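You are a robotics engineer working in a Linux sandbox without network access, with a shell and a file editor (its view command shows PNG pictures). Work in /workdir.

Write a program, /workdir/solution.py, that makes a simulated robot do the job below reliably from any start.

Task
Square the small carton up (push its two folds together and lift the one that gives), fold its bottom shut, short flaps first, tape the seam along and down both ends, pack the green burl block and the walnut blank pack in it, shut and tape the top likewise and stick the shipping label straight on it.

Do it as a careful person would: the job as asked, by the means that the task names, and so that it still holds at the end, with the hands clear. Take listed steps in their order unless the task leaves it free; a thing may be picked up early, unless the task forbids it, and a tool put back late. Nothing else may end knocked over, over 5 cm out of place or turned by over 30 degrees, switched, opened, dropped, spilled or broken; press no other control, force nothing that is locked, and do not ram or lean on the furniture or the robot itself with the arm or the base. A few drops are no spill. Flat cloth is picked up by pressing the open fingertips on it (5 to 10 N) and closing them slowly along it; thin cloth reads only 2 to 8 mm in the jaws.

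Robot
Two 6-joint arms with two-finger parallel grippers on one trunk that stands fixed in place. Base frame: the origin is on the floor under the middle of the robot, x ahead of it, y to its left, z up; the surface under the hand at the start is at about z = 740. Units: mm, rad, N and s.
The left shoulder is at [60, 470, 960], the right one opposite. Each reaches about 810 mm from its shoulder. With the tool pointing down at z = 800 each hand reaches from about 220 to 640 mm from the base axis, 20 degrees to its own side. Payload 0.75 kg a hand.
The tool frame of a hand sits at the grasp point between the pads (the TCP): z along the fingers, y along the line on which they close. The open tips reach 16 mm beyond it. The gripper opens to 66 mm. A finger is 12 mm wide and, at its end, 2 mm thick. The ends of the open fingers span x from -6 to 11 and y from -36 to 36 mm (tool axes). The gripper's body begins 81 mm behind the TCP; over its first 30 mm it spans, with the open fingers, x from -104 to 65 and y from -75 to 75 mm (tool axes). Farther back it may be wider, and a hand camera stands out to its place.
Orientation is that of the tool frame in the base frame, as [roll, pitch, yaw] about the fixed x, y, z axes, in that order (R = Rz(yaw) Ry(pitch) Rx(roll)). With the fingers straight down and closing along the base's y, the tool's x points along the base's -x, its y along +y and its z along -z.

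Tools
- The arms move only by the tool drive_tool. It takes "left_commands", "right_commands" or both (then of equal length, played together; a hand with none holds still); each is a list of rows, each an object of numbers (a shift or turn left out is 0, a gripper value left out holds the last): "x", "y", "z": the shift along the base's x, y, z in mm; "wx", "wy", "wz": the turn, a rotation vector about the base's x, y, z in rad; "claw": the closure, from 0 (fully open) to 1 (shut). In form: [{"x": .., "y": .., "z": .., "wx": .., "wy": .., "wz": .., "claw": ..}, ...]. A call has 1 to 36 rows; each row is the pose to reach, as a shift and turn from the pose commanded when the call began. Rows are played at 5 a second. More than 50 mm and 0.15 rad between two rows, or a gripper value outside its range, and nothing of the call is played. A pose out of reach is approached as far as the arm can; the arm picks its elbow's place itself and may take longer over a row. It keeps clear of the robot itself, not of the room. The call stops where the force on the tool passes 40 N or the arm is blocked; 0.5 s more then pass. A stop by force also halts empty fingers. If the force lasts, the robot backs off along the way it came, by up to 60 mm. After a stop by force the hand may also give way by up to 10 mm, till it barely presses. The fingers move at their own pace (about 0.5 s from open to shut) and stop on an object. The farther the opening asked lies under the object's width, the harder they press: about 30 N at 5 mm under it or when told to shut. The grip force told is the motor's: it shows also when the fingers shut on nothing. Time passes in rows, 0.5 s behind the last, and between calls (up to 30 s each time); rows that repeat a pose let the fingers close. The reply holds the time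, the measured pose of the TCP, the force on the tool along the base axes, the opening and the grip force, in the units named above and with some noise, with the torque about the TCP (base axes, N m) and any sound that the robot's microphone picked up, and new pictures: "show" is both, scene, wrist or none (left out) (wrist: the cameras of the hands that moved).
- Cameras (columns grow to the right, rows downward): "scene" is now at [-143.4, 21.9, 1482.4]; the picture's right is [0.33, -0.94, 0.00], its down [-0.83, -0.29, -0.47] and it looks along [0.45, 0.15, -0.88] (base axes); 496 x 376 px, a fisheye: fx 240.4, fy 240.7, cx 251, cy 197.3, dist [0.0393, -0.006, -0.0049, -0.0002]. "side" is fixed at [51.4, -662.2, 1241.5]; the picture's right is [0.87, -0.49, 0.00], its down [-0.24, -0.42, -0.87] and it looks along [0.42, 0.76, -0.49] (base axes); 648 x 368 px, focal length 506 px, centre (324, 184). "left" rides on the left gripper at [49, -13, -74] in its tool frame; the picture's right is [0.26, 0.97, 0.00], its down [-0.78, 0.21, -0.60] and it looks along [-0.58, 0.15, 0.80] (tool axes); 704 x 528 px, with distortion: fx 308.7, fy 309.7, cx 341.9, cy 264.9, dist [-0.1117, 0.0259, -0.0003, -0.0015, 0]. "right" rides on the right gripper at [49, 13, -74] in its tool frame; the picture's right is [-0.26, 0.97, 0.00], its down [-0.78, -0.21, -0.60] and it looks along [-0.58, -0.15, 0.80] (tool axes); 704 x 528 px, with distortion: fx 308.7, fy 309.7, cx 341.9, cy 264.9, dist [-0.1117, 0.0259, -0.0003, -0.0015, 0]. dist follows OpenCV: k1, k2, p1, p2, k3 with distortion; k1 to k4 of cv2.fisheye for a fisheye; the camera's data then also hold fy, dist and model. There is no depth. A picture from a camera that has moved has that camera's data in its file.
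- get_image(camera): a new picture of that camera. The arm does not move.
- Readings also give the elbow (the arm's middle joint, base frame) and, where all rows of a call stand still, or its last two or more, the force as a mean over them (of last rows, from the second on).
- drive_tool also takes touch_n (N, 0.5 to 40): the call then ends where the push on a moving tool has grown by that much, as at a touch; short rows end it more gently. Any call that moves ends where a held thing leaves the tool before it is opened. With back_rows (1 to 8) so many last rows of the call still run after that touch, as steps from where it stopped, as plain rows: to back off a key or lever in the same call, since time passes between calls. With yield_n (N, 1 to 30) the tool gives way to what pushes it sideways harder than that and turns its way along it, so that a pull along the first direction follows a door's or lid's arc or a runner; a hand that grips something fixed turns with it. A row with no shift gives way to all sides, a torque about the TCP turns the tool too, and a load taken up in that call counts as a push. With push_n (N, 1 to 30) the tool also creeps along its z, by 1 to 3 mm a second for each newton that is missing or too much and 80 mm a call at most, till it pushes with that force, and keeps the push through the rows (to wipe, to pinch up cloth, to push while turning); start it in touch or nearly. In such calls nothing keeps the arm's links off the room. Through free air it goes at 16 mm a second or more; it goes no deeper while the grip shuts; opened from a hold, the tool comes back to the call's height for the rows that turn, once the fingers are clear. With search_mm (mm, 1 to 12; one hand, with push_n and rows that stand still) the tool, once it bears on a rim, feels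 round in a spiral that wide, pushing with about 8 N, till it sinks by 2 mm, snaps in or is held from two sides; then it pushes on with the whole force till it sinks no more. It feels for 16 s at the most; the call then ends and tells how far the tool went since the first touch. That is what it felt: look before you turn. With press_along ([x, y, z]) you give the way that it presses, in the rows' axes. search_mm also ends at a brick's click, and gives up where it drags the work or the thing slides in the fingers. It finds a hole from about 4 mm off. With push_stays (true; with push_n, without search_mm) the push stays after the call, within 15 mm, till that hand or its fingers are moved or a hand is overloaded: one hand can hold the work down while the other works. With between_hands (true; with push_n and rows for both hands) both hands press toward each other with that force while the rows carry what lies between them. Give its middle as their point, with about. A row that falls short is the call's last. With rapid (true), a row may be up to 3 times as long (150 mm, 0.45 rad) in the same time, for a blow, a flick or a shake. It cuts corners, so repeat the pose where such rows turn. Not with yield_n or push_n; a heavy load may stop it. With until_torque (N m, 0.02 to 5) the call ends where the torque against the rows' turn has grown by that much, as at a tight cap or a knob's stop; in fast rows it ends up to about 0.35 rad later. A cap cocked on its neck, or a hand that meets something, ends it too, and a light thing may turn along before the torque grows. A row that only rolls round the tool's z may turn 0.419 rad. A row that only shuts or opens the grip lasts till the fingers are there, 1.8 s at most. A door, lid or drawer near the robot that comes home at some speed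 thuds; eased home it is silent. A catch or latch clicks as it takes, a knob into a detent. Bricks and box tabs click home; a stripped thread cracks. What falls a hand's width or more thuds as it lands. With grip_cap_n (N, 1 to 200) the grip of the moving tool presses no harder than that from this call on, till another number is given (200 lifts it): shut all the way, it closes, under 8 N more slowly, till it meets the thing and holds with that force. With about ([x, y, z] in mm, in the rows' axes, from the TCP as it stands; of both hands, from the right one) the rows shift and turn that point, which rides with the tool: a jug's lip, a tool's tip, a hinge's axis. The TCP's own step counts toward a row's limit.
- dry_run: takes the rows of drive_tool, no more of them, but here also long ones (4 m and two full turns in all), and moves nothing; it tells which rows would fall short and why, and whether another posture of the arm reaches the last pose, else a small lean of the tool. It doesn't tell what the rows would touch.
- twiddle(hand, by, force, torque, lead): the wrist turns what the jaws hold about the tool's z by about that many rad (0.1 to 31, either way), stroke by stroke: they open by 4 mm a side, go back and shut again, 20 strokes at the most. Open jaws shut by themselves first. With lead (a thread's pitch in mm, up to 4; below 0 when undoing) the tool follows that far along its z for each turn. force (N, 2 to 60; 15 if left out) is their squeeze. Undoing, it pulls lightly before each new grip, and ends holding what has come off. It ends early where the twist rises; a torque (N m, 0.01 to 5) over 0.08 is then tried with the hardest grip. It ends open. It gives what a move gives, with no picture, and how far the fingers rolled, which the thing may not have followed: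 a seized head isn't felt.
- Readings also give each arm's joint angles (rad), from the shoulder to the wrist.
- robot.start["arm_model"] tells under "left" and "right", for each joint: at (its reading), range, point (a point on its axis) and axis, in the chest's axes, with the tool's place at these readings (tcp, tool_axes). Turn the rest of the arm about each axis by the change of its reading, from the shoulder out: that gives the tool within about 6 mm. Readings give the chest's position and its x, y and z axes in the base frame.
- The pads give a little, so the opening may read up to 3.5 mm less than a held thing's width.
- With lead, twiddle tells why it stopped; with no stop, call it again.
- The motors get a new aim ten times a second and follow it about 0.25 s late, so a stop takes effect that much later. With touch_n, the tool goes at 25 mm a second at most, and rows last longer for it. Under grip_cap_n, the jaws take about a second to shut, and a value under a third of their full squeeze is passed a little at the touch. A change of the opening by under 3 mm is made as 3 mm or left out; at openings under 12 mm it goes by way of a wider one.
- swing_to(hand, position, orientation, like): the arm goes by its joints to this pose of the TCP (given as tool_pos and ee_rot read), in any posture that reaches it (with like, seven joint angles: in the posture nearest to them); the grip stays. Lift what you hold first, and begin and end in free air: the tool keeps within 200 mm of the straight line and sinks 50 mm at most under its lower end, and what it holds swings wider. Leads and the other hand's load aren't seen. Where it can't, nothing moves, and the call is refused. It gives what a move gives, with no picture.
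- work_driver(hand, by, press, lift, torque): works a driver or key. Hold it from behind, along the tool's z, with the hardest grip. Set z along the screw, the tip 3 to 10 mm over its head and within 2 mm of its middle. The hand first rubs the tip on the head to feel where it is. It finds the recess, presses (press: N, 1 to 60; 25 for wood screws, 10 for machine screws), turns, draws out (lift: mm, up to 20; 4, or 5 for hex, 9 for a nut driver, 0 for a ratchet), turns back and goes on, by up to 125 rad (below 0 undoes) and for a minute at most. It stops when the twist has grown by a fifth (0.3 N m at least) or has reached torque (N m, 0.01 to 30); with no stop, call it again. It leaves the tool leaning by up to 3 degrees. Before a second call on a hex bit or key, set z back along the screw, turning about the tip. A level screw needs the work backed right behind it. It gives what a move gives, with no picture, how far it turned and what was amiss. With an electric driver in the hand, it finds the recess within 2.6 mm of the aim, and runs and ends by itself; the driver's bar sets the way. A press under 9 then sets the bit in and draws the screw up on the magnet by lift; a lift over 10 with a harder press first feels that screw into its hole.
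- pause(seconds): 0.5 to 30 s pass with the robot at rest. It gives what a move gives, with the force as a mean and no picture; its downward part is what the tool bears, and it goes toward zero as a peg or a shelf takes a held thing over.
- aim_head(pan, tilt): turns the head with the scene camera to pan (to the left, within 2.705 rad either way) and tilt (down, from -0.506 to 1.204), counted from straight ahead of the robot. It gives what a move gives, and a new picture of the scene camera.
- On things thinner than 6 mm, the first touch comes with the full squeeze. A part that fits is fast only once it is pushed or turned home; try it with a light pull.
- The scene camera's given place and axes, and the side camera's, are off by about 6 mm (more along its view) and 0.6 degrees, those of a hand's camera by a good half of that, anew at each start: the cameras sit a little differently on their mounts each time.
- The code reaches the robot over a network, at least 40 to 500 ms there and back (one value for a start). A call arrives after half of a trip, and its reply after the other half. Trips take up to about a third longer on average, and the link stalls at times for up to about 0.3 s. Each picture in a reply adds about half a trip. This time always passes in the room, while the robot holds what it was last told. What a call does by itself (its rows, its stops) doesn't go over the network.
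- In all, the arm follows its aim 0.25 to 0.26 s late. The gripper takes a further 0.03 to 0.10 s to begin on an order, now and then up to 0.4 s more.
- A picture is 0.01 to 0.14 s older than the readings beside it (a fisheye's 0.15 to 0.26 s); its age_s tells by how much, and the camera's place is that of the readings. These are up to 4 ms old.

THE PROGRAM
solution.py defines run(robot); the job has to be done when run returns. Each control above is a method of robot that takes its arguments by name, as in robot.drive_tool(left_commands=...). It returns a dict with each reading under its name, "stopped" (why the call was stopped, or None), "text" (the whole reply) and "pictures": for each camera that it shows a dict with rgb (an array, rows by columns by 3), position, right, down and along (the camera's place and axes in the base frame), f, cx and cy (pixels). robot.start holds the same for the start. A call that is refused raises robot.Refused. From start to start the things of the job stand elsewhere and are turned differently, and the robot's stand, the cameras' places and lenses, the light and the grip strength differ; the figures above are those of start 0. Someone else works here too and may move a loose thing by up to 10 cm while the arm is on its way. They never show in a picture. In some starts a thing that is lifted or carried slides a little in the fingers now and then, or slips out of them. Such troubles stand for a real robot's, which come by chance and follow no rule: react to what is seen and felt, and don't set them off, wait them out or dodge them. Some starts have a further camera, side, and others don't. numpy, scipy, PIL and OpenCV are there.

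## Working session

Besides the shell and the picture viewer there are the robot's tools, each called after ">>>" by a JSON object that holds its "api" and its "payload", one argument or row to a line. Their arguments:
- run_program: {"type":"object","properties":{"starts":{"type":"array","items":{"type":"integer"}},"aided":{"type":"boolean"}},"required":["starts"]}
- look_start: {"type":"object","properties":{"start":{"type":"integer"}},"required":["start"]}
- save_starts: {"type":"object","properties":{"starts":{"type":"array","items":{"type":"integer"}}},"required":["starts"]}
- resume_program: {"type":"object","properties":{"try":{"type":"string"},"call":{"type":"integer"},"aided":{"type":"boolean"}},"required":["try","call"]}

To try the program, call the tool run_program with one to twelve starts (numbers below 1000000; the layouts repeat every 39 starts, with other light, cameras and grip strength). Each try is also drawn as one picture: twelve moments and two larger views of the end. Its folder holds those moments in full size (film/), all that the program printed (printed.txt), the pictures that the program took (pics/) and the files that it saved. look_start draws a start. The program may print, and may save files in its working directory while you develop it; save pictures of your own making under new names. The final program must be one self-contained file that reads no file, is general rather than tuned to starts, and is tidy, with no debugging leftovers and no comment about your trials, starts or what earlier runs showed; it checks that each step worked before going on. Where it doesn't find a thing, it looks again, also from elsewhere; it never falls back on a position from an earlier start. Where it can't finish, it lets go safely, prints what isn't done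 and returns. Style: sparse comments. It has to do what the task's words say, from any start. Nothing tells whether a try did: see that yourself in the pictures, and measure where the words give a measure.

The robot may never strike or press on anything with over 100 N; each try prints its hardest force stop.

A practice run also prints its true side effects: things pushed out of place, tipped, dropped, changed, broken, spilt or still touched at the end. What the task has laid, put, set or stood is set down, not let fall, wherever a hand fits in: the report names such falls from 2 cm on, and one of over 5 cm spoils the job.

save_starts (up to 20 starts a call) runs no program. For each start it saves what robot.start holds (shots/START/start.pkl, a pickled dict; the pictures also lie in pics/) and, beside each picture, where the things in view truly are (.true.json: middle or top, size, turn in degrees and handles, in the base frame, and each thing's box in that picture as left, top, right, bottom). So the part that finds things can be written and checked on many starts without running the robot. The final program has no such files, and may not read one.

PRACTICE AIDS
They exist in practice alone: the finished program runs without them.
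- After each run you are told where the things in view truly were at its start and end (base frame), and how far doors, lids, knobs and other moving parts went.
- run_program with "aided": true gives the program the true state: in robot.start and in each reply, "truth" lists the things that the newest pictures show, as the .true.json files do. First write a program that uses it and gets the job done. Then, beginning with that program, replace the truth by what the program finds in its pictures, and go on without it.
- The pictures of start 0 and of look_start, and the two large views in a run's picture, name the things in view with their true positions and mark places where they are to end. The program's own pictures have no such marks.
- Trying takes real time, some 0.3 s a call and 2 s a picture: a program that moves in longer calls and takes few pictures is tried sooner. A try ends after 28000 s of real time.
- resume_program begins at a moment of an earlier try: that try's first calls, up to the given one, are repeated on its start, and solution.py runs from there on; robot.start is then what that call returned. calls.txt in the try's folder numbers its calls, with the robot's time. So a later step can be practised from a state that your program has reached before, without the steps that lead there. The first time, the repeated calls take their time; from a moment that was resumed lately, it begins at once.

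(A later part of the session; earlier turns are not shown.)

```bash
cd /workdir && cat src/e_moves.py | head -c 29000
```

```text
GROUND = pose((0, 0, TABLE - 50)), vec(2000, 2000, 50)
STAND = pose(PLATFORM.mean(0) - 50 * Z), (PLATFORM[2] - PLATFORM[0]) / 2 + (18, 0, 60)


def tilted(side, tilt, turn=0):
    """Fingers leaning in from the arm's own side. Turn 0 closes along y, 90 has the camera outside, -90 inside."""
    s = SIGN[side]
    return rot(X, s * tilt) @ rot(Z, s * turn) @ DOWN


def leaning(toward, tilt, camera=-X):
    """Tool axes with the wrist leaning by tilt toward a level direction."""
    return aim(-(Z * math.cos(math.radians(tilt)) + unit(toward) * math.sin(math.radians(tilt))), camera)


def tip(p, R, offset=(0, 0, 16)):
    return pose(np.asarray(p, float) - R @ np.asarray(offset, float), R)


def clearance(path, boxes, parts=HULL[HULL[:, 2] < -70]):
    """How far these parts of the hand (its body, if none are named) stay from the boxes."""
    p = np.array([apply(T, parts[:, :3]) for T in path])
    p = np.linspace(p[:-1], p[1:], 9)
    return min(((outside(p, *box) - parts[:, 3]).min() for box in boxes), default=99.0)


def best(choices, score, enough=0.2):
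    """The first choice that scores well enough, or else the least bad one."""
    tried = []
    for choice in choices:
        tried.append((score(choice), choice))
        if tried[-1][0] >= enough:
            break
    return max(tried, key=lambda t: t[0])[1]


def comfort(paths, boxes=()):
    """How well hands can follow their paths; below zero, they strain or graze something."""
    return min(min(e + 9 * min(e, 0), clearance(path, boxes) / 60) for side, path in paths.items() for e in ease(side, path)[:1])


def easiest(side, paths, boxes=()):
    return best(paths, lambda path: comfort({side: path}, boxes))


def rest(rig, *arms):
    rig.travel({a: pose((245, -490 * SIGN[a.side], 1115), DOWN) for a in arms or (rig.left, rig.right)})


def approach(rig, paths, opening):
    paths = {a: paths[a.side] for a in (rig.left, rig.right)}
    rig.travel({a: posture(a.side, *p) for a, p in paths.items()}, {a: opening for a in paths})
    return paths


BLOCK_WIDTH, HANDLE_WIDTH, FLAP_WIDTH = (17, 50, "the block"), (15, 32, "the tape gun"), (0.8, 12, "the flap")


def check_grip(arm, low, high, what):
    if not low < arm.opening < high:
        arm.carry()
        raise Failed(f"{what} isn't in the hand")


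def grasp(rig, arm, T, *width, opening=None):
    rig.go(arm, T, opening=opening, speed=50)
    rig.go(arm, opening=0, hold=4, grip_cap_n=200)
    check_grip(arm, *width)


GAZES = {"left": ((25, 90), (35, 45), (30, 0), (45, -45), (62, -90)), "right": ((15, 90), (20, 0), (45, 0), (45, -90), (70, -90))}


def gazes(side, p, boxes):
    """Poses, with the wrist bent in many ways, in which a hand's camera looks at the point p."""
    home = unit((shoulder(side) - p) * (1, 1, 0))
    aims = [p + back * home + up * Z for up in (0, 35) for back in (0, 40, 80)]
    paths = [easiest(side, ([tip(q, tilted(side, *angles), (-62, 0, 237))] * 2 for q in aims), boxes) for angles in GAZES[side]]
    return [path[0] for path in paths if comfort({side: path}, boxes) > 0]


ON_FLAT = [(x, y, 9) for x in (0, -35, 35, -70, -100) for y in (65, 90, 35)], ((0, -170, 12), (-40, -170, 12))
ON_SHUT = ((-60, 45, CARD), (0, 55, CARD)), ((60, -45, CARD), (0, -55, CARD))


def drag_paths(C, D, places, boxes, over):
    way = [shifted(C, over * Z), shifted(C, 12 * Z)] + [blend(C, D, s) for s in np.linspace(0, 1, 6)]

    def choices(side, points, tilts):
        home = (shoulder(side) - way[4][:3, 3]) * (1, 1, 0)
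        for tilt, place, turn, s in product(tilts, points, (0, -15, 15, 30), (1, -1)):
            toward = rot(Z, turn) @ home
            yield [tip(apply(W, place), leaning(toward, tilt, s * toward)) for W in way]

    return {"left": easiest("left", choices("left", places[0], (28, 36, 43)), boxes), "right": easiest("right", choices("right", places[1], (20, 32)), boxes)}


def press_along(rig, paths, over=60):
    rig.drive({a: p[1:2] for a, p in paths.items()}, dict.fromkeys(paths, 14))
    shifts = rig.seat({a: p[2] for a, p in paths.items()}, -9 * Z)
    pull = unit(sum(p[-1] - p[2] for p in paths.values())[:3, 3] + 1e-6) * 4 - 9 * Z
    rig.drive({a: [shifted(T, d) for T in paths[a][3:]] for a, d in zip(paths, shifts)}, efforts={a: pull for a in paths}, speed=80)
    rig.drive({a: a.away(0, (over - 30) * Z, over * Z) for a in paths})


def drag(rig, C, D, places, boxes, over=60):
    """Slide the carton from the pose C toward D under the fingertips of both hands; returns where it should then be."""
    plans = ((W, drag_paths(C, W, places, boxes, over)) for W in (D, blend(C, D, 0.5)))
    D, paths = best(plans, lambda plan: comfort(plan[1], boxes), 0.03)
    press_along(rig, approach(rig, paths, 14), over)
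    rest(rig)
    return D


def fold_at(deg):
    """The right fold in the flat carton's frame when the walls stand at deg, and the way from it to the left fold."""
    a = math.radians(deg)
    p = vec(0, -LONG / 2 - SHORT * math.cos(a), CARD + SHORT * math.sin(a))
    return p, unit(vec(0, LONG / 2, CARD) - p)


def left_stop(C, y, z, tilt=49, side=1):
    return C @ tip((0, y, z), tilted("left", tilt, 90 * side), (-3.5 * side, 0, 16))


def crack_open(rig, C, height):
    """Push the folds together and lift the right one. It gives only if it is pushed a little above the table."""
    L, R = rig.left, rig.right
    ey, edges = C[:3, 1], {L: vec(3.5, 0, 16), R: vec(-3.5, 0, 16)}

    def left(y, z):
        return left_stop(C, y, z, 26, -1)

    def right(y, z, angle=0):
        return C @ tip((0, y, z), tilted("right", 17 * (1 - angle / 55), 90), edges[R])

    def places():
        return [apply(inv(C), apply(a.read, edges[a])) for a in (L, R)]

    rig.travel({L: left(124, 70), R: right(-277, 70)}, {L: 13, R: 13})
    rig.drive({L: [left(124, 14)], R: [right(-277, 14)]})
    for a in (L, R):
        rig.go(a, shifted(a.goal, -28 * Z), touch_n=4)
    l, r = places()
    level = right(-274, r[2] + height)
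    rig.drive({L: [L.goal], R: [level]}, efforts={L: -12 * Z})
    for push in (12, 24):
        rig.go(R, shifted(R.goal, push * ey), speed=30)
        rig.trim(R, level[2, 3])
    (_, l[1], _), r = places()
    stop = left(*l[1:])
    angles, forces = (2, 5.5, 5.5, 8, 14, 22, 32, 42, 50), (14, 14, 33, 33, 28, 22, 20, 18, 18)
    arc = [right(*(r + fold_at(t)[0] - fold_at(2)[0])[1:], max(t - 6, 0)) for t in angles]
    rig.drive({L: [stop] * 9, R: arc}, speed=35,
              efforts={L: [-f * ey - 14 * Z for f in forces], R: [f * C[:3, :3] @ fold_at(t)[1] for t, f in zip(angles, forces)]})
    snap(rig, 'arc')
    rig.drive({L: [stop] * 3, R: arc[6:3:-1]}, speed=80, efforts={L: [-f * ey - 10 * Z for f in (10, 6, 3)], R: [f * ey for f in (10, 6, 0)]})
    rig.drive({L: [shifted(stop, 15 * ey + 10 * Z), left(150, 70)], R: [shifted(arc[4], -35 * ey), shifted(arc[4], 60 * Z - 55 * ey)]})
    rest(rig)


def fork(C, deg, width=40, back=0):
    """The right hand with a finger on either side of the raised fold."""
    tilt = np.interp(deg, (95, 140), (40, 22))
    t, a = math.radians(tilt), math.radians(max(deg, 90 - tilt))
    upper = fold_at(deg)[0] + vec(0, width * (math.cos(t) + math.sin(t) / math.tan(a)) - 3, CARD)
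    return C @ tip(upper, tilted("right", tilt), (0, width / 2, 16 + back))


def raise_walls(rig, C, angle):
    """Push the raised fold up against the left hand's stop, then pin the carton down and take that hand away."""
    L, R = rig.left, rig.right
    ey, angle = C[:3, 1], max(angle - 4, 10)
    rig.travel({L: left_stop(C, 140, 70), R: shifted(fork(C, angle, back=60), -20 * ey)}, {L: 40, R: 40})
    rig.go(L, left_stop(C, 126, 18))
    rig.go(L, shifted(L.goal, -28 * Z), touch_n=4)
    rig.drive({L: [L.goal], R: [shifted(fork(C, angle, back=angle / 10), -20 * ey)]}, efforts={L: -12 * Z}, speed=60)
    C, stop = shifted(C, 10 * ey + 5 * Z), L.goal
    angles = angle + (97 - angle) * vec(0, 0.07, 0.18, 0.38, 0.6, 0.8, 1)
    forces = [6, 12, 13, 14, 14, 13, 12]
    rig.drive({L: [stop] * 7, R: [fork(C, t) for t in angles]}, speed=70,
              efforts={L: [-0.6 * f * ey - 12 * Z for f in forces], R: [f * C[:3, :3] @ fold_at(t)[1] for t, f in zip(angles, forces)]})
    snap(rig, 'raised')
    for _ in range(7):
        rig.go(R, fork(C, 99), effort=4 * ey - 20 * Z, speed=50)
        if R.force[2] > 22:
            break
        C = shifted(C, -2.5 * Z)
    snap(rig, 'pinned')
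    rig.go(L, *L.away(0, 10 * ey + 12 * Z, 40 * ey + 75 * Z, 190 * ey + 170 * Z))
    snap(rig, 'alone')
    if R.force[2] < 8:
        raise Failed("the carton slid away")
    return C


def overbend(rig, C, seconds):
    """The creases spring back, so the walls are pressed over as far as they go."""
    R, ey = rig.right, C[:3, 1]
    rig.drive({R: [fork(C, t) for t in (107, 116, 125)]}, efforts={R: [4 * ey - f * Z for f in (18, 14, 10)]}, speed=60)
    for angle in np.arange(127.5, 153, 2.5):
        rig.go(R, fork(C, angle), effort=R.effort)
        if R.force[2] > 18:
            break
    rig.call("pause", seconds=seconds)
    snap(rig, 'over %d' % angle)
    rig.go(R, *[fork(C, t) for t in np.linspace(angle, 80, 6)[1:]], fork(C, 80, back=60), speed=80)


def tumble_paths(start, end, width, top, angles, tilts, aside=0):
    """Both hands' ways, and the directions that they squeeze in."""
    way = [(blend(start, end, s) @ pose(R=rot(Y, np.interp(s, (0, 1), angles))), np.interp(s, (0, 1), tilts)) for s in np.linspace(0, 1, 9)]
    way = way[:1] + [(shifted(W, (top - W[2, 3]) * Z), t) for W, t in way] + [(shifted(way[-1][0], -3 * Z), tilts[1])]
    paths = {a: [W @ tip((aside, -s * width / 2, 0), tilted(a, t, 90)) for W, t in way] for a, s in SIGN.items()}
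    inward = {a: np.array([s * W[:3, 1] for W, t in way]) for a, s in SIGN.items()}
    return {a: [shifted(p[0], -d * inward[a][0] + up * Z) for d, up in ((28, 85), (20, 10))] + p for a, p in paths.items()}, inward


def tumble(rig, *plan, squeeze=16):
    """Squeeze the carton between both hands and tip it over about y.

    It goes between two level frames, near which the fingertips hold it; at an angle of 0 the hands lie flat."""
    L, R = rig.left, rig.right
    paths, inward = tumble_paths(*plan)
    paths, inward = approach(rig, paths, 50), {a: inward[a.side] for a in (L, R)}
    rig.drive({a: p[1:2] for a, p in paths.items()})
    rig.drive({a: p[2:3] for a, p in paths.items()}, speed=50)
    rig.drive({a: p[2:3] for a, p in paths.items()}, efforts={a: squeeze * f[0] for a, f in inward.items()})
    state(rig, 'squeezed')
    efforts = {a: squeeze * inward[a] + lift * Z for a, lift in ((L, 5), (R, 1))}
    rig.drive({a: p[3:4] for a, p in paths.items()}, efforts={a: f[1] for a, f in efforts.items()}, speed=120)
    snap(rig, 'up')
    if gap(L.read, R.read)[0] < gap(L.goal, R.goal)[0] - 12:
        raise Failed("the carton slipped")
    rig.drive({a: p[4:-1] for a, p in paths.items()}, efforts={a: f[2:-1] for a, f in efforts.items()}, speed=120)
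    snap(rig, 'turned')
    rig.drive({a: p[-1:] for a, p in paths.items()}, efforts={a: squeeze * f[-1] for a, f in inward.items()}, speed=50)
    rig.drive({a: a.away(0, -25 * f[-1] + 8 * Z, -70 * f[-1] + 130 * Z) for a, f in inward.items()})


def on_flap(B, out, deg, r, off=0.0):
    """A point on the outer face of the flap that looks out along this axis of the rim B, when it is folded in by deg."""
    b = math.radians(deg)
    hinge = out * SHORT / 2 if out[1] else out * LONG / 2 - Z * CARD
    up, face = Z * math.cos(b) - out * math.sin(b), out * math.cos(b) + Z * math.sin(b)
    return apply(B, hinge + up * r + face * CARD + out * off)


def sliding(A, B):
    return [shifted(blend(A, B, s), 14 * Z) for s in np.linspace(0, 1, 7)] + [B]


def flap_grip(stations, angle):
    """The right hand's path for taking the long flap on the -y side and leading the rim through these frames."""
    hinge = pose((0, -SHORT / 2 - CARD / 2, 0), rot(X, -angle))
    way = stations[:1] + [W for A, B in zip(stations, stations[1:]) for W in sliding(A, B)]
    grips = [hinge @ pose(52 * Z, rot(Z, turn) @ DOWN @ rot(Y, slant)) for slant in (0, -20, 20) for turn in (0, 180)]
    return easiest("right", ([way[0] @ G @ pose(-60 * Z)] + [W @ G for W in way] + [way[-1] @ G @ pose(-60 * Z)] for G in grips))


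def take_flap(rig, stations, angle):
    """Returns the tool's pose in the frame of the rim."""
    R, path = rig.right, flap_grip(stations, angle)
    rig.travel({R: posture("right", *path)}, {R: 60})
    rig.go(R, path[1], speed=100)
    rig.go(R, opening=0, hold=6, grip_cap_n=20)
    state(rig, 'flap')
    check_grip(R, *FLAP_WIDTH)
    return inv(stations[0]) @ path[1]


def slide(rig, G, B):
    R = rig.right
    rig.go(R, *[W @ G for W in sliding(R.goal @ inv(G), B)], speed=100)
    check_grip(R, *FLAP_WIDTH)


def release_flap(rig):
    R = rig.right
    rig.go(R, opening=50, hold=3)
    rig.go(R, R.goal @ pose(-65 * Z))


def flap_paths(B, left, steps, width, pad=1, slants=(0, 15, -15, 28, -28), shift=0):
    """Both hands' ways for pushing two opposite flaps with the outer (1) or the inner (-1) finger's pad.

    A step holds the flap's angle, the radius of the touch, a distance off the flap and the tool's tilt."""
    paths = {}
    for side, out in (("left", left), ("right", -left)):
        way, choices = B[:3, :3] @ out, []
        camera = np.cross(Z, way)
        camera *= np.sign(camera @ (shoulder(side) - B[:3, 3]))
        for slant in slants:
            for c in (camera, -camera):
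                axes = [leaning(way, step[3], c) @ rot(Y, -slant) for step in steps]
                finger = vec(0, np.sign(axes[0][:, 1] @ way) * pad * width / 2, 16)
                choices.append([tip(on_flap(B, out, *step[:3]) - c * shift, A, finger) for step, A in zip(steps, axes)])
        paths[side] = easiest(side, choices)
    return paths


def spread_paths(B):
    steps = [(0, 115, -16, 25), (0, 56, -16, 25)] + [(5 - t, 56, 0, 25 + t / 10) for t in (10, 30, 55, 80)] + [(-30, 58, 0, 28), (-15, 125, 0, 25)]
    return flap_paths(B, Y, steps, 44, -1)


def short_paths(B):
    steps = ((0, 94, 17, 24), (0, 56, 17, 24), (0, 56, 0, 24), (25, 56, 0, 24), (50, 54, 0, 24), (75, 50, 0, 24),
             (100, 46, 0, 24), (125, 48, 0, 18), (145, 50, 0, 12), (160, 50, 0, 10), (125, 48, 0, 18), (95, 48, 0, 24), (20, 70, 0, 24), (-10, 95, 0, 24))
    return flap_paths(B, -X, steps, 36, slants=(10, 15), shift=9)


def long_paths(B, flare):
    steps = [(-flare, 110, 15, 28), (-flare, 56, 15, 28)] + [(t, 56, 0, 28) for t in np.linspace(-flare, 0, 3)]
    return flap_paths(B, Y, steps + [(25, 56, 0, 30), (50, 52, 0, 36), (72, 46, 0, 42), (92, 40, 0, 44)], 30)


def spread_flaps(rig, B):
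    paths = approach(rig, spread_paths(B), 44)
    rig.drive({a: p[1:-2] for a, p in paths.items()}, speed=80, hold=5)
    rig.drive({a: p[-2:] for a, p in paths.items()})


def fold_short_flaps(rig, B, seconds):
    """The flaps are held far down inside until their creases have set."""
    paths = approach(rig, short_paths(B), 36)
    rig.drive({a: p[1:5] for a, p in paths.items()}, speed=80)
    outward = {a: SIGN[a.side] * B[:3, 0] for a in paths}
    rig.drive({a: p[5:10] for a, p in paths.items()}, speed=80,
              efforts={a: [7 * (math.sin(t) * d - math.cos(t) * Z) for t in np.radians([0, 10, 35, 55, 70])] for a, d in outward.items()})
    rig.call("pause", seconds=seconds)
    snap(rig, 'short140')
    rig.drive({a: p[10:] for a, p in paths.items()})


def fold_long_flaps(rig, B, flare):
    paths = approach(rig, long_paths(B, flare), 30)
    rig.drive({a: p[1:-1] for a, p in paths.items()}, speed=80)
    rig.seat({a: p[-1] for a, p in paths.items()}, -12 * Z)
    snap(rig, 'long90')


def straddling(B):
    toward = B[:3, :3] @ rot(Z, -20) @ -X
    axes = leaning(toward, 28, toward)
    finger = vec(0, 35 * np.sign(axes[:, 1] @ B[:3, 1]), 16)
    steps = ((30, 50, 40), (35, 50, 5), (55, 47, 0), (75, 44, 0), (90, 42, 0))
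    return [tip(on_flap(B, Y, *step) - 56 * B[:3, 0], axes, finger) for step in steps]


def straddle(rig, B):
    """Hold both long flaps down with the left hand; the right one lets go."""
    L, R, way = rig.left, rig.right, straddling(B)
    rig.go(L, *L.away(0, 35 * Z + 20 * B[:3, 1], 85 * Z + 25 * B[:3, 1]))
    rig.travel({L: posture("left", *way)}, {L: 66})
    rig.go(L, *way[1:-1], speed=60)
    rig.seat({L: way[-1]}, -16 * Z)
    rig.go(R, *R.away(0, 30 * Z, 90 * Z - 110 * B[:3, 1]))


LIFTING, DRAWING = ((28, -30), (19, -30)), ((28, 30), (19, 0), (0, 30), (28, 45), (-19, -40), (10, 48), (42, 48), (55, 50))


def block_grip(lean=28, along=-30):
    """The hand leans along the block, which it takes off its middle so that the camera fits into the carton."""
    return pose((along, 0, 24), leaning(X, lean, X))


def at_block(A, boxes, tried=(), holds=LIFTING):
    """The hand's way down to a block and up again. A grip that has been tried gives way to any other that will do."""
    def score(path):
        tries = sum(np.less(gap(path[1], G), (8, 0.08)).all() for G in tried)
        return min(comfort({"left": path}, boxes), 0.2 + clearance(path, boxes, HULL) / 60, 0.2 / 2 ** tries)

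    grips = (A @ placed(0, 0, 0, turn) @ block_grip(*hold) for hold in holds for turn in (0, 180))
    return best(([G @ pose(-125 * Z), G, shifted(G, 110 * Z - 20 * X)] for G in grips), score)


def draw_block(rig, path, shift):
    L = rig.left
    grasp(rig, L, path[1], *BLOCK_WIDTH)
    rig.go(L, *(shifted(path[1], d) for d in (6 * Z, shift + 6 * Z, shift)), speed=60)
    rig.go(L, opening=62, hold=2)
    rig.go(L, shifted(path[0], shift))


def packing(B, floor):
    """The way over the left flap and down into the middle of the carton, with the block across the seam."""
    G = pose(vec(*B[:2, 3], floor), B[:3, :3] @ rot(Z, 90)) @ block_grip()
    top, left = (B[2, 3] + FLAP + 15 - floor) * Z, B[:3, 1]
    return [shifted(G, d) for d in (top + 120 * left, top + 15 * left, top - 60 * Z, 15 * Z, -2 * Z)]


def take_block(rig, path):
    L = rig.left
    grasp(rig, L, path[1], *BLOCK_WIDTH)
    L.carry(1.5, balls=[(*apply(inv(block_grip()), (x, 0, 15)), 28) for x in (-45, 0, 45)])
    rig.go(L, path[2])
    hsnap(rig, 'lifted')
    check_grip(L, *BLOCK_WIDTH)


def put_block(rig, path):
    L = rig.left
    rig.travel({L: posture("left", *path)})
    check_grip(L, *BLOCK_WIDTH)
    rig.go(L, *path[1:-1], speed=75)
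    rig.go(L, path[-1], speed=40)
    state(rig, 'down')
    if (L.read - L.goal)[2, 3] > 26:
        raise Failed("the block is caught on something")
    L.carry()
    rig.go(L, opening=62, hold=2)
    rig.go(L, *path[-2::-1], speed=90)


GUN_BALLS = np.array([(39, 8, 29, 60), (125, -38, 29, 36), (-135, -17, 29, 20), (-95, -17, 29, 20), (-40, -12, 29, 35)], float)
GUN_GRIP = pose((-38, -17, 33), rot(Y, -45) @ rot(Z, 180) @ DOWN)


def upright(A):
    return abs(A[2, 2]) < 0.5


def turnings(A, B):
    """Ways of sliding the gun from A to B by its handle."""
    turn, root = (heading(B) - heading(A) + 180) % 360 - 180, -40 if A[2, 2] > 0.5 else -90
    for lean, roll, by in product((0, -35, 30), (0, 180), (turn, turn - math.copysign(360, turn))):
        a, b = (pose(apply(T, (root - 20 * (lean > 0), -17, 29)) + 4 * Z, rot(Z, heading(T)) @ rot(Y, lean) @ rot(Z, roll) @ DOWN) for T in (A, B))
        way = [pose(a[:3, 3] + s * (b - a)[:3, 3] + 5 * Z, rot(Z, s * by) @ a[:3, :3]) for s in np.linspace(0, 1, 7)]
        yield [shifted(a, 95 * Z), a, *way, b, shifted(b, 80 * Z)]


def rollings(A):
    """Ways of sliding a fallen gun into the open and of rolling it over there: from its wrong side up, or from upright down."""
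    rest = inv(placed(*apply(A, 29 * Z)[:2], TABLE, heading(A))) @ A
    edge, angle = np.sign(rest[1, 2]) * vec(-29, 48) if upright(A) else (-62, 80)
    for yaw in (-30, 150, 0, 180, 30, -150):
        W = placed(490, -480, TABLE, yaw) @ pose(60 * X)
        for *way, b, _ in turnings(A, W @ rest):
            roll = [W @ pose(edge * Y, rot(X, deg)) @ pose(-edge * Y) @ inv(W) @ b for deg in np.linspace(0, angle, 8)]
            yield [*way, *roll, roll[-1] @ pose(-70 * Z)]


def pullings(A, B):
    """Ways of drawing a gun whose handle is out of reach toward B under the fingertips. An upright one is drawn sideways and tips over."""
    top = apply(A, ROLL) + (54 - 29 * abs(A[2, 2])) * Z
    home, step = ((p - top) * (1, 1, 0) for p in (shoulder("right"), B[:3, 3]))
    step = 120 * A[:3, 2] * np.sign(A[:3, 2] @ step - 130) if upright(A) else step * min(1, 160 / np.linalg.norm(step))
    for tilt, turn in product((15, 28, 38, 45), (0, 180, 90, -90)):
        axes = leaning(home, tilt, rot(Z, turn) @ home)
        yield [tip(top + d, axes) for d in (70 * Z, 14 * Z, 0, step)]


def gun_move(A, B, carton, by_handle):
    """What to do next with a gun at A that is to lie at B, and the hand's path for it."""
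    boxes = [GROUND, STAND, carton]
    own = [(A @ pose(ROLL), vec(48, 48, 29)), (A @ pose((115, -43, 29)), vec(38, 18, 29))] if upright(A) else []

    def score(way):
        swept = clearance([T @ inv(way[1]) @ A for T in way[1:-1]], [carton], GUN_BALLS) - min(clearance([A, A], [carton], GUN_BALLS), 0)
        return min(comfort({"right": way}, boxes), clearance(way[:2], own) / 60, 0.2 * math.exp(swept / 30))

    way = best(turnings(A, B) if A[2, 2] > 0.5 else rollings(A), score)
    return (turn_gun, way) if by_handle and score(way) > 0 else (pull_gun, easiest("right", pullings(A, B), boxes))


def pull_gun(rig, way):
    press_along(rig, {rig.right: way})


def turn_gun(rig, way):
    R = rig.right
    grasp(rig, R, way[1], 15, 42, "the tape gun")
    rig.go(R, *way[2:-1], effort=2 * Z, speed=120)
    rig.go(R, opening=60, hold=2)
    rig.go(R, way[-1])


def raising(A, G=GUN_GRIP):
    """The hand's way from the lying gun to the hanging one. The nose stays on the table while it would else sink in the jaws."""
    nose, way = apply(A, (150, -17, 0)), []
    for deg in np.linspace(0, 90, 10):
        W = pose(nose, rot(A[:3, 1], deg)) @ pose(-nose) @ A @ G
        way.append(shifted(W, ((A @ G)[:3, 3] - W[:3, 3]) * (0.7, 0.7, 0) + Z * max(deg - 55, 0) * 1.5))
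    return [shifted(way[0], 80 * Z), *way, shifted(way[-1], 70 * Z)]


def parking(view, A, C):
    """A place on the bare table for the gun that now lies at A, clear of the work on the carton at C."""
    bare = ((like(view.image, WOOD, 0.12) > 0.4) & (view.hidden == 0)).astype(np.float32)
    rim = np.vstack([ring(ball[:2], ball[3] + 12) for ball in GUN_BALLS])
    right = min(C[1, 3] - 275, -385)
    zones = [(placed(C[0, 3], 0, TABLE, 0), vec(135, -right, 99)), (C, vec(45, 320, 99))]

    def score(B):
        p = on(B, rim)
        own = outside(p, A @ pose((20, -10, 0)), vec(190, 110, 99)) < 0
        taken = np.mean(np.where(own, 0, 1 - view.sample(bare, view.project(p[None]))[0]))
        room = min(0.2 - 3 * taken, *(0.2 + outside(p, *zone).min() / 200 for zone in zones), 0.2 + (p[:, 0].min() - C[0, 3] + 110) / 200)
        return room if room < 0 else min(room, ease("right", raising(B))[0], ease("right", next(turnings(A, B)))[0])

    spots = [(x, y, yaw) for x in range(390, 601, 30) for y in range(-690, -419, 30) for yaw in range(-155, -94, 15)]
    spots.sort(key=lambda s: np.linalg.norm((vec(*s) - (450, -560, -125)) * (1, 1, 3)))
    return best((placed(x, y, TABLE, yaw) for x, y, yaw in spots), score, 0.17)


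def hold_gun(arm, G):
    arm.carry(5, *apply(inv(G), [(20, 0, 29), ROLLER]), np.column_stack([apply(inv(G), GUN_BALLS[:, :3]), GUN_BALLS[:, 3]]))


def take_gun(rig, way):
    R = rig.right
    grasp(rig, R, way[1], *HANDLE_WIDTH, opening=58)
    R.carry(3)
    rig.go(R, *way[2:8], speed=100)
    hold_gun(R, GUN_GRIP)
    rig.go(R, *way[8:])
    check_grip(R, *HANDLE_WIDTH)


def put_gun(rig, A, G):
    R, way = rig.right, raising(A, G)
    rig.travel({R: way[-1]})
    rig.go(R, *way[-2:7:-1])
    R.carry(3)
    rig.go(R, *way[7:0:-1], speed=100)
    R.carry()
    rig.go(R, shifted(way[1], -2 * Z))
    rig.go(R, opening=50, hold=2)
    rig.go(R, way[0])


def gun_at(B, x, z, lean, y=0.0):
    """The gun's pose with its roller at x, y, z over the shut carton and its handle leaning toward the far end."""
    axes = rot(Y, lean) @ np.column_stack([-Z, X, -Y])
    return B @ pose(vec(x, y, z + CARD) - axes @ ROLLER, axes)


def taping(B, G=GUN_GRIP):
    return [gun_at(B, *p) @ G for p in ((110, 40, 10), (150, 15, 12), (152, -55, 12), (0, 12, 10), (-130, 8, -60), (-126, -58, -60), (-170, -45, -20))]


def press_roller(rig, way, force):
    """Bring the roller against a wall. The wrist's torque tells its load better than the arm's force does."""
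    R, total, effort = rig.right, np.zeros(3), NO_FORCE
    lever = np.cross(R.goal[:3, :3] @ R.points[1], -way)
    free = R.moment
    for _ in range(14):
        load = (R.moment - free) @ lever / (lever @ lever)
        note('     load %.1f at %.1f' % (load, total @ way))
        if effort.any() and abs(load - force) < 0.5:
            break
        if load > 1.6 and not effort.any():
            step, effort = -load / 0.35, way * force
        else:
            step = np.clip((force - load) / 0.35, -6, 6) if effort.any() else 5
        total += step * way
        rig.go(R, shifted(R.goal, step * way), effort=effort, speed=30)
    else:
        raise Failed("the roller didn't meet the carton")
    return total


def tape_seam(rig, B, G, sight):
    """Roll up the far wall, along the seam and down the near wall, and cut.

    G is the tool's pose on the gun; sight tells where the gun is seen, if it is."""
    L, R = rig.left, rig.right
    ex, ey, holding = B[:3, 0], B[:3, 1], L.read

    def at(x, z, lean):
        return gun_at(B, x, z, lean) @ G

    def correct():
        nonlocal G
        T = sight(R.goal @ inv(G))
        if T is not None:
            rise = apply(T - R.goal @ inv(G), ROLLER)[2]
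            G = inv(shifted(T, (np.clip(rise, -12, 12) - rise) * Z)) @ R.goal

    def seat(x, z, lean, effort):
        nonlocal G
        rig.seat({R: at(x, z, lean)}, effort, short=1)
        G = inv(gun_at(B, x, z, lean)) @ R.goal
        if R.opening > 27:
            raise Failed("the tape gun is caught on the carton")

    rig.go(R, at(146, 18, 12), at(150, -20, 12), at(148, -58, 12), at(138, -58, 12), speed=100)
    wall = 138 + press_roller(rig, -ex, 5.2) @ ex
    gsnap(rig, 'pressed')
    rig.go(R, at(wall, -22, 12), effort=R.effort, speed=30)
    correct()
    rig.drive({R: [at(wall, -4, 12), at(wall - 2, 14, 12), at(wall - 9, 28, 12)]}, efforts={R: [-5.2 * ex, -4 * ex, -2 * ex]}, speed=30)
    gsnap(rig, 'edge')
    correct()
    # Where the roller has pushed the carton along, the left hand has gone with it.
    B = shifted(B, (L.read - holding)[:3, 3] @ ex * ex)
    rig.go(R, at(min(wall - 9, 98), 26, 12), effort=R.effort)
    seat(91, 12, 10, -7 * Z)
    gsnap(rig, 'on top')
    rig.go(R, at(10, 12, 10), effort=-7 * Z - 2 * ex, speed=50)
    correct()
    seat(5, 12, 10, -7 * Z)
    gsnap(rig, 'half')
    side = tip(apply(B, (0, 58, CARD)), tilted("left", 42, -90))
    rig.go(L, *L.away(0, 25 * Z + 10 * Y - 15 * ex))
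    rig.go(L, shifted(side, 40 * Z + 25 * Y - 50 * ex), shifted(side, 15 * Z), opening=40, speed=100)
    rig.seat({L: side}, -14 * Z)
    rig.go(R, at(-80, 12, 6), effort=-7 * Z - 2 * ex, speed=50)
    seat(-85, 12, 5, -7 * Z)
    gsnap(rig, 'near end')
    rig.drive({R: [at(-97, 12, -4), at(-108, 12, -26), at(-122, 10, -50), at(-136, 4, -60)]}, speed=30,
              efforts={R: [-7 * Z - 2 * ex] * 2 + [-4 * Z - 2 * ex, -2 * Z]})
    rig.go(R, at(-132, -12, -60), speed=30)
    seat(-126, -12, -60, 7.5 * ex)
    gsnap(rig, 'seated')
    rig.go(R, at(-126, -60, -60), effort=R.effort, speed=25)
    gsnap(rig, 'near wall')
    rig.go(R, at(-127, -56, -42), at(-135, -46, -24), effort=R.effort, speed=30, spin=0.4)
    rig.go(R, at(-168, -40, -20), speed=40)
    rig.go(R, at(-180, 45, -20), gun_at(B, -150, 70, 0, -120) @ G)
    rig.go(L, *L.away(0, 40 * Z, 110 * ey + 110 * Z))


def behind(B):
    """A pose in which the right hand's camera looks back at the carton's far end."""
    poses = (B @ pose((110, 0, 0), rot(Z, turn)) @ pose((45, 0, 70), rot(Z, 180) @ DOWN) for turn in (-25, -45, 0, -60))
    return best(poses, lambda T: ease("right", [T])[0])


PINCH = vec(-40, 0, 0)


def label_paths(A, P, feeder, carton):
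    """The left hand's comfort, and its ways for drawing the label off the feeder at A and for laying it down at P, free end first."""
    def ways(turn, pitch):
        # The hand turns within the plane of its pads, or else they would twist the label.
        G = tip(PINCH, rot(Y, pitch) @ rot(Z, turn) @ aim(X, Y))
        back, reach = unit(G[:3, 2] * (-1, -1, 0)), LABEL[0] / 2 - PINCH[0]
        take = [A @ shifted(G, d) for d in (70 * back + 50 * Z, 35 * back + 14 * Z, 5 * Z, 25 * Z - 15 * X, 75 * Z - 50 * X, 130 * Z - 70 * X)]
        lay = [P @ shifted(G, reach * ((1 - math.cos(a)) * X + math.sin(a) * Z) + up * Z)
               for a,
```

```bash
cd /workdir && cat src/e_moves.py | tail -c +29001; cat src/b_robot.py; cat src/c_carton.py
```

```text
 up in zip(np.radians(pitch * vec(1, 1, 0.66, 0.33, 0)), (60, 8, 2, 2, 2))]
        lay += [P @ shifted(G, d) for d in (9 * Z + 4 * back, 12 * Z + 45 * back, 70 * Z + 70 * back)]
        return min(clearance(take, [carton], HULL) / 100, *(comfort({"left": path}, [*feeder, carton]) for path in (take, lay))), take, lay

    return best((ways(turn, pitch) for pitch in (32, 40, 48) for turn in (0, 15, -15, -30)), lambda ways: ways[0], 0.12)


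def take_label(rig, path):
    L = rig.left
    rig.travel({L: posture("left", *path)}, {L: 42})
    rig.go(L, *path[1:3], speed=60)
    lsnap(rig, 'at label')
    rig.go(L, opening=0, hold=5, grip_cap_n=200)
    lsnap(rig, 'pinched')
    rig.go(L, *path[3:], speed=60)
    L.carry(0.01, balls=[(0, 0, z, 40) for z in (50, 90)])
    lsnap(rig, 'lifted')


def thumb(P, x, z=0.0):
    """The right hand's fingertips side by side on the label."""
    toward = P[:3, :3] @ rot(Z, -35) @ X
    return tip(apply(P, (x, 0, z)), aim(-Z * 0.97 + toward * -0.26, -P[:3, 0]))


def lay_label(rig, path, P):
    L, R = rig.left, rig.right
    rig.travel({L: posture("left", *path)})
    lsnap(rig, 'over')
    rig.go(L, *path[1:5], speed=40)
    lsnap(rig, 'laid')
    L.carry()
    rig.travel({R: thumb(P, 42, 70)}, {R: 44})
    rig.go(R, thumb(P, 42, 16))
    rig.seat({R: thumb(P, 42)}, -10 * Z)
    lsnap(rig, 'pinned')
    rig.go(L, path[5], opening=14, hold=3)
    rig.go(L, path[6], speed=40)
    rig.go(L, path[7])
    lsnap(rig, 'let go')
    rest(rig, L)


def press_label(rig, P):
    R = rig.right
    for x in (14, -14, -44):
        rig.go(R, R.goal, shifted(R.goal, 16 * Z), thumb(P, x, 16))
        rig.seat({R: thumb(P, x)}, -10 * Z, short=3)
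    rig.go(R, *R.away(0, 60 * Z))


STIFFNESS = vec(90, 207, 225, 75, 140, 18)
SAG = vec(0, 10, 10.5, 0, 0, 0) / 1000
PLAY = vec(4.5, 6.5, 7, 5, 3.5, 4) / 1000
NO_FORCE = np.zeros(3)
CLUTTER = 815.0
HULL = np.array([(0, s * y, z, r) for s in (1, -1) for y, z, r in ((33, 8, 9), (40, -35, 16), (60, -96, 20), (20, -96, 25))]
                + [(50, 0, -78, 20), (-82, 0, -115, 28), (-40, 0, -125, 20), (0, 0, -140, 35), (0, 0, -195, 40)], float)


def row(base, T, claw):
    d = T[:3, 3] - base[:3, 3]
    w = rotvec(T[:3, :3] @ base[:3, :3].T)
    out = dict(zip(("x", "y", "z", "wx", "wy", "wz"), map(float, (*d, *w))))
    if claw is not None:
        out["claw"] = float(claw)
    return out


def along_path(poses, p):
    """The pose on a path that lies nearest to the point p."""
    best = []
    for A, B in zip(poses, poses[1:]):
        d = B[:3, 3] - A[:3, 3]
        best.append(blend(A, B, np.clip((p - A[:3, 3]) @ d / max(d @ d, 1e-9), 0, 1)))
    return min(best, key=lambda T: np.linalg.norm(T[:3, 3] - p))


class Arm:
    """goal is where the tool is meant to be; cmd is what the soft joints are told so that it gets there."""

    def __init__(self, rig, side):
        self.rig, self.side = rig, side
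        self.effort, self.trend, self.lost = NO_FORCE, np.zeros(6), True
        self.carry()
        self.cmd, self.goal = self.felt_command(), self.read

    def carry(self, weight=0.0, middle=(0, 0, 0), point=(0, 0, 0), balls=()):
        """What the hand holds: its weight, its middle, the point where efforts act and balls round it (tool frame)."""
        self.weight, self.points = weight, np.array([middle, point], float)
        self.hull = np.vstack([HULL, *balls])

    def joints_at(self, raw):
        rough = np.delete(np.array(self.rig.last[self.side + "_joint angles"], float), 2)
        q = nearest(self.side, raw, rough, AS_READ)
        return rough if q is None else q

    def balls(self, q):
        T, elbow, wrist = forward(self.side, q, True)
        arm = [wrist + s * (elbow - wrist) for s in (0.2, 0.4, 0.6)]
        return np.vstack([apply(T, self.hull[:, :3]), arm]), np.append(self.hull[:, 3], [35] * 3)

    @property
    def raw(self):
        r = self.rig.last
        return pose(r[self.side + "_tool_pos"], Rotation.from_euler("xyz", r[self.side + "_ee_rot"]).as_matrix())

    @property
    def q(self):
        return self.joints_at(self.raw)

    @property
    def read(self):
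        return forward(self.side, self.q)

    @property
    def opening(self):
        return self.rig.last[self.side + "_finger_gap"]

    @property
    def force(self):
        return np.array(self.rig.last[self.side + "_contact_force"], float)

    @property
    def moment(self):
        return np.array(self.rig.last[self.side + "_moment"], float) * 1000

    def away(self, *shifts):
        """Poses at these shifts from the goal, cut short where the arm doesn't reach so far."""
        def reached(T):
            q = nearest(self.side, T, self.q)
            return q is not None and margin(q) > 0

        cuts = ((1, 1, 1), (0.5, 0.5, 1), (0, 0, 1), (0, 0, 0.6), (0, 0, 0.3))
        return [next(filter(reached, (shifted(self.goal, np.multiply(d, cut)) for cut in cuts)), self.goal) for d in shifts]

    def command(self, q, effort, trend):
        loads, torque = np.array([Z * self.weight, effort]), 0
        if loads.any():
            p = apply(forward(self.side, q), self.points)
            torque = vec(*(np.sum((apply(forward(self.side, q + d), self.points) - p) * loads) * 10 for d in np.eye(6) * 1e-4))
        return forward(self.side, q - SAG + PLAY * trend + torque / STIFFNESS, error=AS_READ)

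    def felt_command(self):
        return self.command(self.q, -self.force - Z * self.weight, 0)

    def gave_up(self, played):
        """After lagging far behind, the robot drops its command; the motors' force tells whether it has."""
        felt, told = (self.felt_command() - self.raw)[:2, 3], (played[-1] - self.raw)[:2, 3]
        slack = math.hypot(*told) > 18 and felt @ told < 0.35 * told @ told
        note('  gave up?', self.side, I(told), I(felt), I(max(gap(T, self.raw)[0] for T in played))) if slack else 0
        return slack and max(gap(T, self.raw)[0] for T in played) > 35

    def commands(self, steps):
        q, out = nearest(self.side, self.goal, self.q), []
        q = self.q if q is None else q
        for T, effort in steps:
            new = nearest(self.side, T, q)
            if new is None or margin(new) < -0.05:
                raise Failed(f"the {self.side} hand can't reach {T[:3, 3].round()}")
            self.trend, q = np.clip(self.trend + (new - q) / 0.004, -1, 1), new
            out.append(self.command(q, effort, self.trend))
        return out


class Rig:
    def __init__(self, robot):
        self.robot, self.last = robot, robot.start
        errors.update(left=AS_READ, right=AS_READ)
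        self.left, self.right = Arm(self, "left"), Arm(self, "right")
        self.obstacles = {}

    def call(self, name, **args):
        try:
            reply = getattr(self.robot, name)(**args)
        except self.robot.Refused as why:
            raise Failed(f"{name} was refused: {why}")
        if "left_tool_pos" in reply:
            self.last = reply
        return reply

    def play(self, commands, gaps, **options):
        """Send lists of commanded poses of equal length; returns why it was stopped, or None."""
        arms = list(commands)
        rows = {a: [] for a in arms}
        for i in range(len(commands[arms[0]])):
            at = {a: rows[a][-1] if rows[a] else a.cmd for a in arms}
            n = max(1, *(math.ceil(max(d / 49, w / 0.147)) for d, w in (gap(at[a], commands[a][i]) for a in arms)))
            for a in arms:
                rows[a] += [blend(at[a], commands[a][i], (k + 1) / n) for k in range(n)]
        total = len(rows[arms[0]])
        size = math.ceil(total / math.ceil(total / 36))
        claws = {a: 1 - g / 66 for a, g in gaps.items() if g is not None}
        lists = {a.side + "_commands": [row(a.cmd, T, claws.get(a)) for T in rows[a][:size]] for a in arms}
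        reply = self.call("drive_tool", **lists, **options)
        stop = reply["stopped"] or ""
        for a in arms:
            played = [a.cmd] + rows[a][:size]
            short = any(key.startswith(a.side + " hand") and "reach" in key for key in reply)
            if "row's line" in stop:
                a.cmd, a.lost = along_path(played, a.raw[:3, 3]), True
            elif stop or short or a.gave_up(played):
                a.cmd, a.lost = a.felt_command(), True
            else:
                a.cmd = played[-1]
        if stop and "row's line" not in stop:
            for a in {self.left, self.right} - set(arms):
                told, a.cmd, a.lost = a.cmd, a.felt_command(), True
                if a.effort.any() and a.side + " hand" not in stop:
                    self.play({a: [told]}, {})
        if "left the tool" in stop:
            for a in arms:
                if a.weight and a.opening < 12:
                    a.carry()
                    return f"the {a.side} hand lost what it held"
            size, stop = int(re.search(r"\d+", stop)[0]), ""
        if stop or size == total:
            return stop
        return self.play({a: rows[a][size:] for a in arms}, gaps, **options)

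    def drive(self, paths, gaps={}, efforts={}, speed=150.0, spin=0.6, hold=0, **options):
        """Take the tools through lists of poses while they exert forces (one for all poses, or one for each).

        Returns whether it ended at a touch that was asked for."""
        arms = list(paths)
        steps = {a: [] for a in arms}
        at = {a: (a.goal, a.effort) for a in arms}
        for i in range(len(paths[arms[0]])):
            to = {a: (paths[a][i], np.broadcast_to(efforts.get(a, NO_FORCE), (len(paths[a]), 3))[i]) for a in arms}
            n = 1
            for a in arms:
                d, w = gap(at[a][0], to[a][0])
                ramp = np.linalg.norm(to[a][1] - at[a][1]) / 4
                n = max(n, math.ceil(max(d / min(speed / 5, 40), w / min(spin / 5, 0.125), ramp) - 1e-6))
            for a in arms:
                steps[a] += [(blend(at[a][0], to[a][0], s), at[a][1] + s * (to[a][1] - at[a][1])) for s in np.arange(1, n + 1) / n]
            at = to
        commands = {a: a.commands(steps[a] + steps[a][-1:] * hold) for a in arms}
        stop = self.play(commands, gaps, **options)
        for a in arms:
            a.goal, a.effort = (a.read, NO_FORCE) if stop else at[a]
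        if stop and "as much as was asked" not in stop:
            raise Failed(stop)
        return bool(stop)

    def go(self, arm, *poses, opening=None, effort=NO_FORCE, **options):
        return self.drive({arm: list(poses) or [arm.goal]}, {arm: opening}, {arm: effort}, **options)

    def trim(self, arm, z):
        """Bring the tool to this height as closely as the joints' friction allows."""
        for _ in range(3):
            miss = z - arm.read[2, 3]
            if abs(miss) > 0.9:
                self.go(arm, shifted(arm.goal, miss * Z))

    def seat(self, goals, effort, short=6.0):
        """Go to these poses and press there, wherever the surface turns out to be; returns the shifts from the poses."""
        way = unit(effort)
        depths = {a: -short for a in goals}
        for _ in range(6):
            self.drive({a: [shifted(T, depths[a] * way)] for a, T in goals.items()}, efforts={a: effort for a in goals}, speed=50)
            slacks = {a: (apply(a.read, a.points[1]) - apply(a.goal, a.points[1])) @ way for a in goals}
            note('     slack', *('%.1f+%.1f F %s' % (depths[a], slacks[a], I(a.force)) for a in goals))
            if max(map(abs, slacks.values())) < 1.5:
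                break
            depths = {a: depths[a] + np.clip(slacks[a], -8, 8) for a in goals}
        return [a.goal[:3, 3] - T[:3, 3] for a, T in goals.items()]

    def room(self, arm, q, others):
        """The distances of an arm from the things on the table, from each obstacle and from other balls."""
        p, r = arm.balls(q)
        out = [p[:, 2] - CLUTTER] + [outside(p, *box) for box in self.obstacles.values()]
        out += [(np.linalg.norm(p[:, None] - c, axis=2) - s).min(1) for c, s in others]
        return (np.array(out) - r).min(1)

    def route(self, arm, start, end, others):
        """Joints from start to end; the hand rises and draws in at either end as far as it must to pass clear."""
        legs = []
        for q in (start, end):
            T = forward(arm.side, q)
            home = unit((shoulder(arm.side) + 150 * X - T[:3, 3]) * (1, 1, 0))
            steps = ((0, 0), (50, 0), (40, 70), (110, 60), (110, 160), (190, 160))
            ways = [follow(arm.side, [T, shifted(T, up * Z + min(up, back) / 3 * home), shifted(T, up * Z + back * home)], q) for up, back in steps]
            legs.append([w if k else w[:1] for k, w in enumerate(ways) if w is not None and (k == 0 or min(map(margin, w)) > 0)])
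        wanted = np.minimum(np.minimum(self.room(arm, start, others), self.room(arm, end, others)) - 3, 25)
        best = (-np.inf, None)
        for _, i, j in sorted((i + j, i, j) for i in range(len(legs[0])) for j in range(len(legs[1]))):
            out, back = legs[0][i], legs[1][j][::-1]
            n = math.ceil(np.abs(back[0] - out[-1]).max() / 0.12) + 1
            way = np.vstack([out, np.linspace(out[-1], back[0], n + 1)[1:-1], back])
            best = max(best, (min((self.room(arm, q, others) - wanted).min() for q in way), way), key=lambda b: b[0])
            if best[0] >= 0:
                break
        return best[1]

    def travel(self, targets, gaps={}):
        """Go to poses in free air, or to given joint angles."""
        starts = {a: nearest(a.side, a.goal, a.q) for a in (self.left, self.right)}
        ends = {**starts, **{a: T if np.ndim(T) == 1 else posture(a.side, T) for a, T in targets.items()}}
        ways = {a: self.route(a, starts[a], ends[a], [b.balls(q[b]) for q in (starts, ends) for b in q if b is not a]) for a in targets}
        n = max(len(w) for w in ways.values())
        paths = {a: [forward(a.side, w[min(i, len(w) - 1)]) for i in range(1, n)] for a, w in ways.items()}
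        self.drive(paths, gaps, speed=200.0)
        for a in targets:
            if a.lost or gap(a.read, a.goal)[0] > 16:
                self.swing(a, a.goal)

    def swing(self, arm, T, like=None):
        q = nearest(arm.side, T, arm.q if like is None else like)
        if q is None:
            raise Failed(f"the {arm.side} hand can't reach {T[:3, 3].round()}")
        arm.trend = np.clip((q - arm.q) / 0.004, -1, 1)
        cmd = arm.command(q, NO_FORCE, arm.trend)
        reply = self.call("swing_to", hand=arm.side, position=[float(a) for a in cmd[:3, 3]],
                          orientation=[float(a) for a in Rotation.from_matrix(cmd[:3, :3]).as_euler("xyz")],
                          like=[float(a) for a in np.insert(q, 2, 0)])
        arm.effort, arm.lost = NO_FORCE, bool(reply["stopped"])
        arm.cmd, arm.goal = (arm.felt_command(), arm.read) if arm.lost else (cmd, T)
        if arm.lost:
            raise Failed(reply["stopped"])

    def picture(self, name):
        return self.robot.get_image(camera=name)["pictures"][name]


TABLE = 740.0
LONG, SHORT, DEEP, FLAP, CARD = 220.0, 150.0, 101.0, 76.0, 3.6
LYING = np.array([[0, 0, 1], [1, 0, 0], [0, 1, 0.0]])


def panels(angle=90.0, upper=(0, 0, 0, 0), lower=(0, 0, 0, 0)):
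    """Pose and half sizes of the walls, the upper and the lower flaps, each four in the order -y, +x, +y, -x.

    The carton's frame has x along the seam and z along the tube; a panel's z points outward."""
    a = math.radians(angle)
    d = vec(-math.cos(a), math.sin(a), 0) * SHORT / 2
    corners = [-X * LONG / 2 - d, X * LONG / 2 - d, X * LONG / 2 + d, -X * LONG / 2 + d]
    walls, flaps = [], {1: [], -1: []}
    for i in range(4):
        p, q = corners[i], corners[(i + 1) % 4]
        along, half = unit(q - p), np.linalg.norm(q - p) / 2
        out, reach = np.cross(along, Z), DEEP / 2 - CARD * (i % 2)
        walls.append((pose((p + q) / 2 + out * CARD / 2, np.column_stack([along, Z, out])), vec(half, reach, CARD / 2)))
        for s, bends in ((1, upper), (-1, lower)):
            b = math.radians(bends[i])
            up, face = s * Z * math.cos(b) - out * math.sin(b), out * math.cos(b) + s * Z * math.sin(b)
            middle = (p + q) / 2 + s * Z * reach + up * FLAP / 2 + face * CARD / 2
            flaps[s].append((pose(middle, np.column_stack([np.cross(up, face), up, face])), vec(half - 3, FLAP / 2, CARD / 2)))
    return walls + flaps[1] + flaps[-1]


class Carton:
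    """It lies on a long wall, stands on its open flaps, or stands on its shut bottom.

    The state holds x, y, yaw, the walls' angle, a rise and the four upper flaps' angles."""

    def __init__(self, stance, state):
        self.stance, self.state = stance, np.array(state, float)
        x, y, self.yaw, self.angle, rise = self.state[:5]
        self.flaps = self.state[5:]
        self.base = placed(x, y, TABLE + rise, self.yaw)
        a = math.radians(self.angle)
        self.frame = self.base @ {"lying": pose((0, -SHORT / 2 * math.cos(a), CARD + SHORT / 2 * math.sin(a)), LYING),
                                  "on flaps": pose((FLAP + DEEP / 2) * Z), "on bottom": pose((CARD + DEEP / 2) * Z)}[stance]
        self.rim = shifted(self.frame, DEEP / 2 * Z)
        self.lower = np.full(4, 90.0 if stance == "on bottom" else 0.0)
        self.panels = [(self.frame @ T, half) for T, half in panels(self.angle, self.flaps, self.lower)]

    @staticmethod
    def at(stance, T, flaps=(0, 0, 0, 0), angle=90):
        return Carton(stance, (*T[:2, 3], heading(T), angle, 0, *flaps))

    def corners(self):
        return np.vstack([apply(T, CORNERS * half) for T, half in self.panels])

    def bounds(self):
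        p = apply(inv(self.base), self.corners())
        return self.base @ pose((p.max(0) + p.min(0)) / 2), (p.max(0) - p.min(0)) / 2

    def edges(self):
        edges, weights = [], []
        for i, (T, (hx, hy, _)) in enumerate(self.panels[:8 if self.stance == "on bottom" else 12]):
            n, wall = 4 if i % 2 else 6, i < 4
            edges.append(rectangle(T, hx + CARD / 2 * wall, hy + CARD / 2 * wall, (n, 3, n, 0) if wall else (0, 2, n, 2)))
            if wall:
                weights += [abs(self.lower[i]) > 15] * n + [1] * 3 + [abs(self.flaps[i]) > 15] * n
            else:
                weights += [0.6] * 2 + [1] * n + [0.6] * 2
        return np.vstack(edges), np.array(weights, float), [(T, vec(hx - 2, hy - 2 + 2 * (i < 4), 0.4)) for i, (T, (hx, hy, _)) in enumerate(self.panels)]
```

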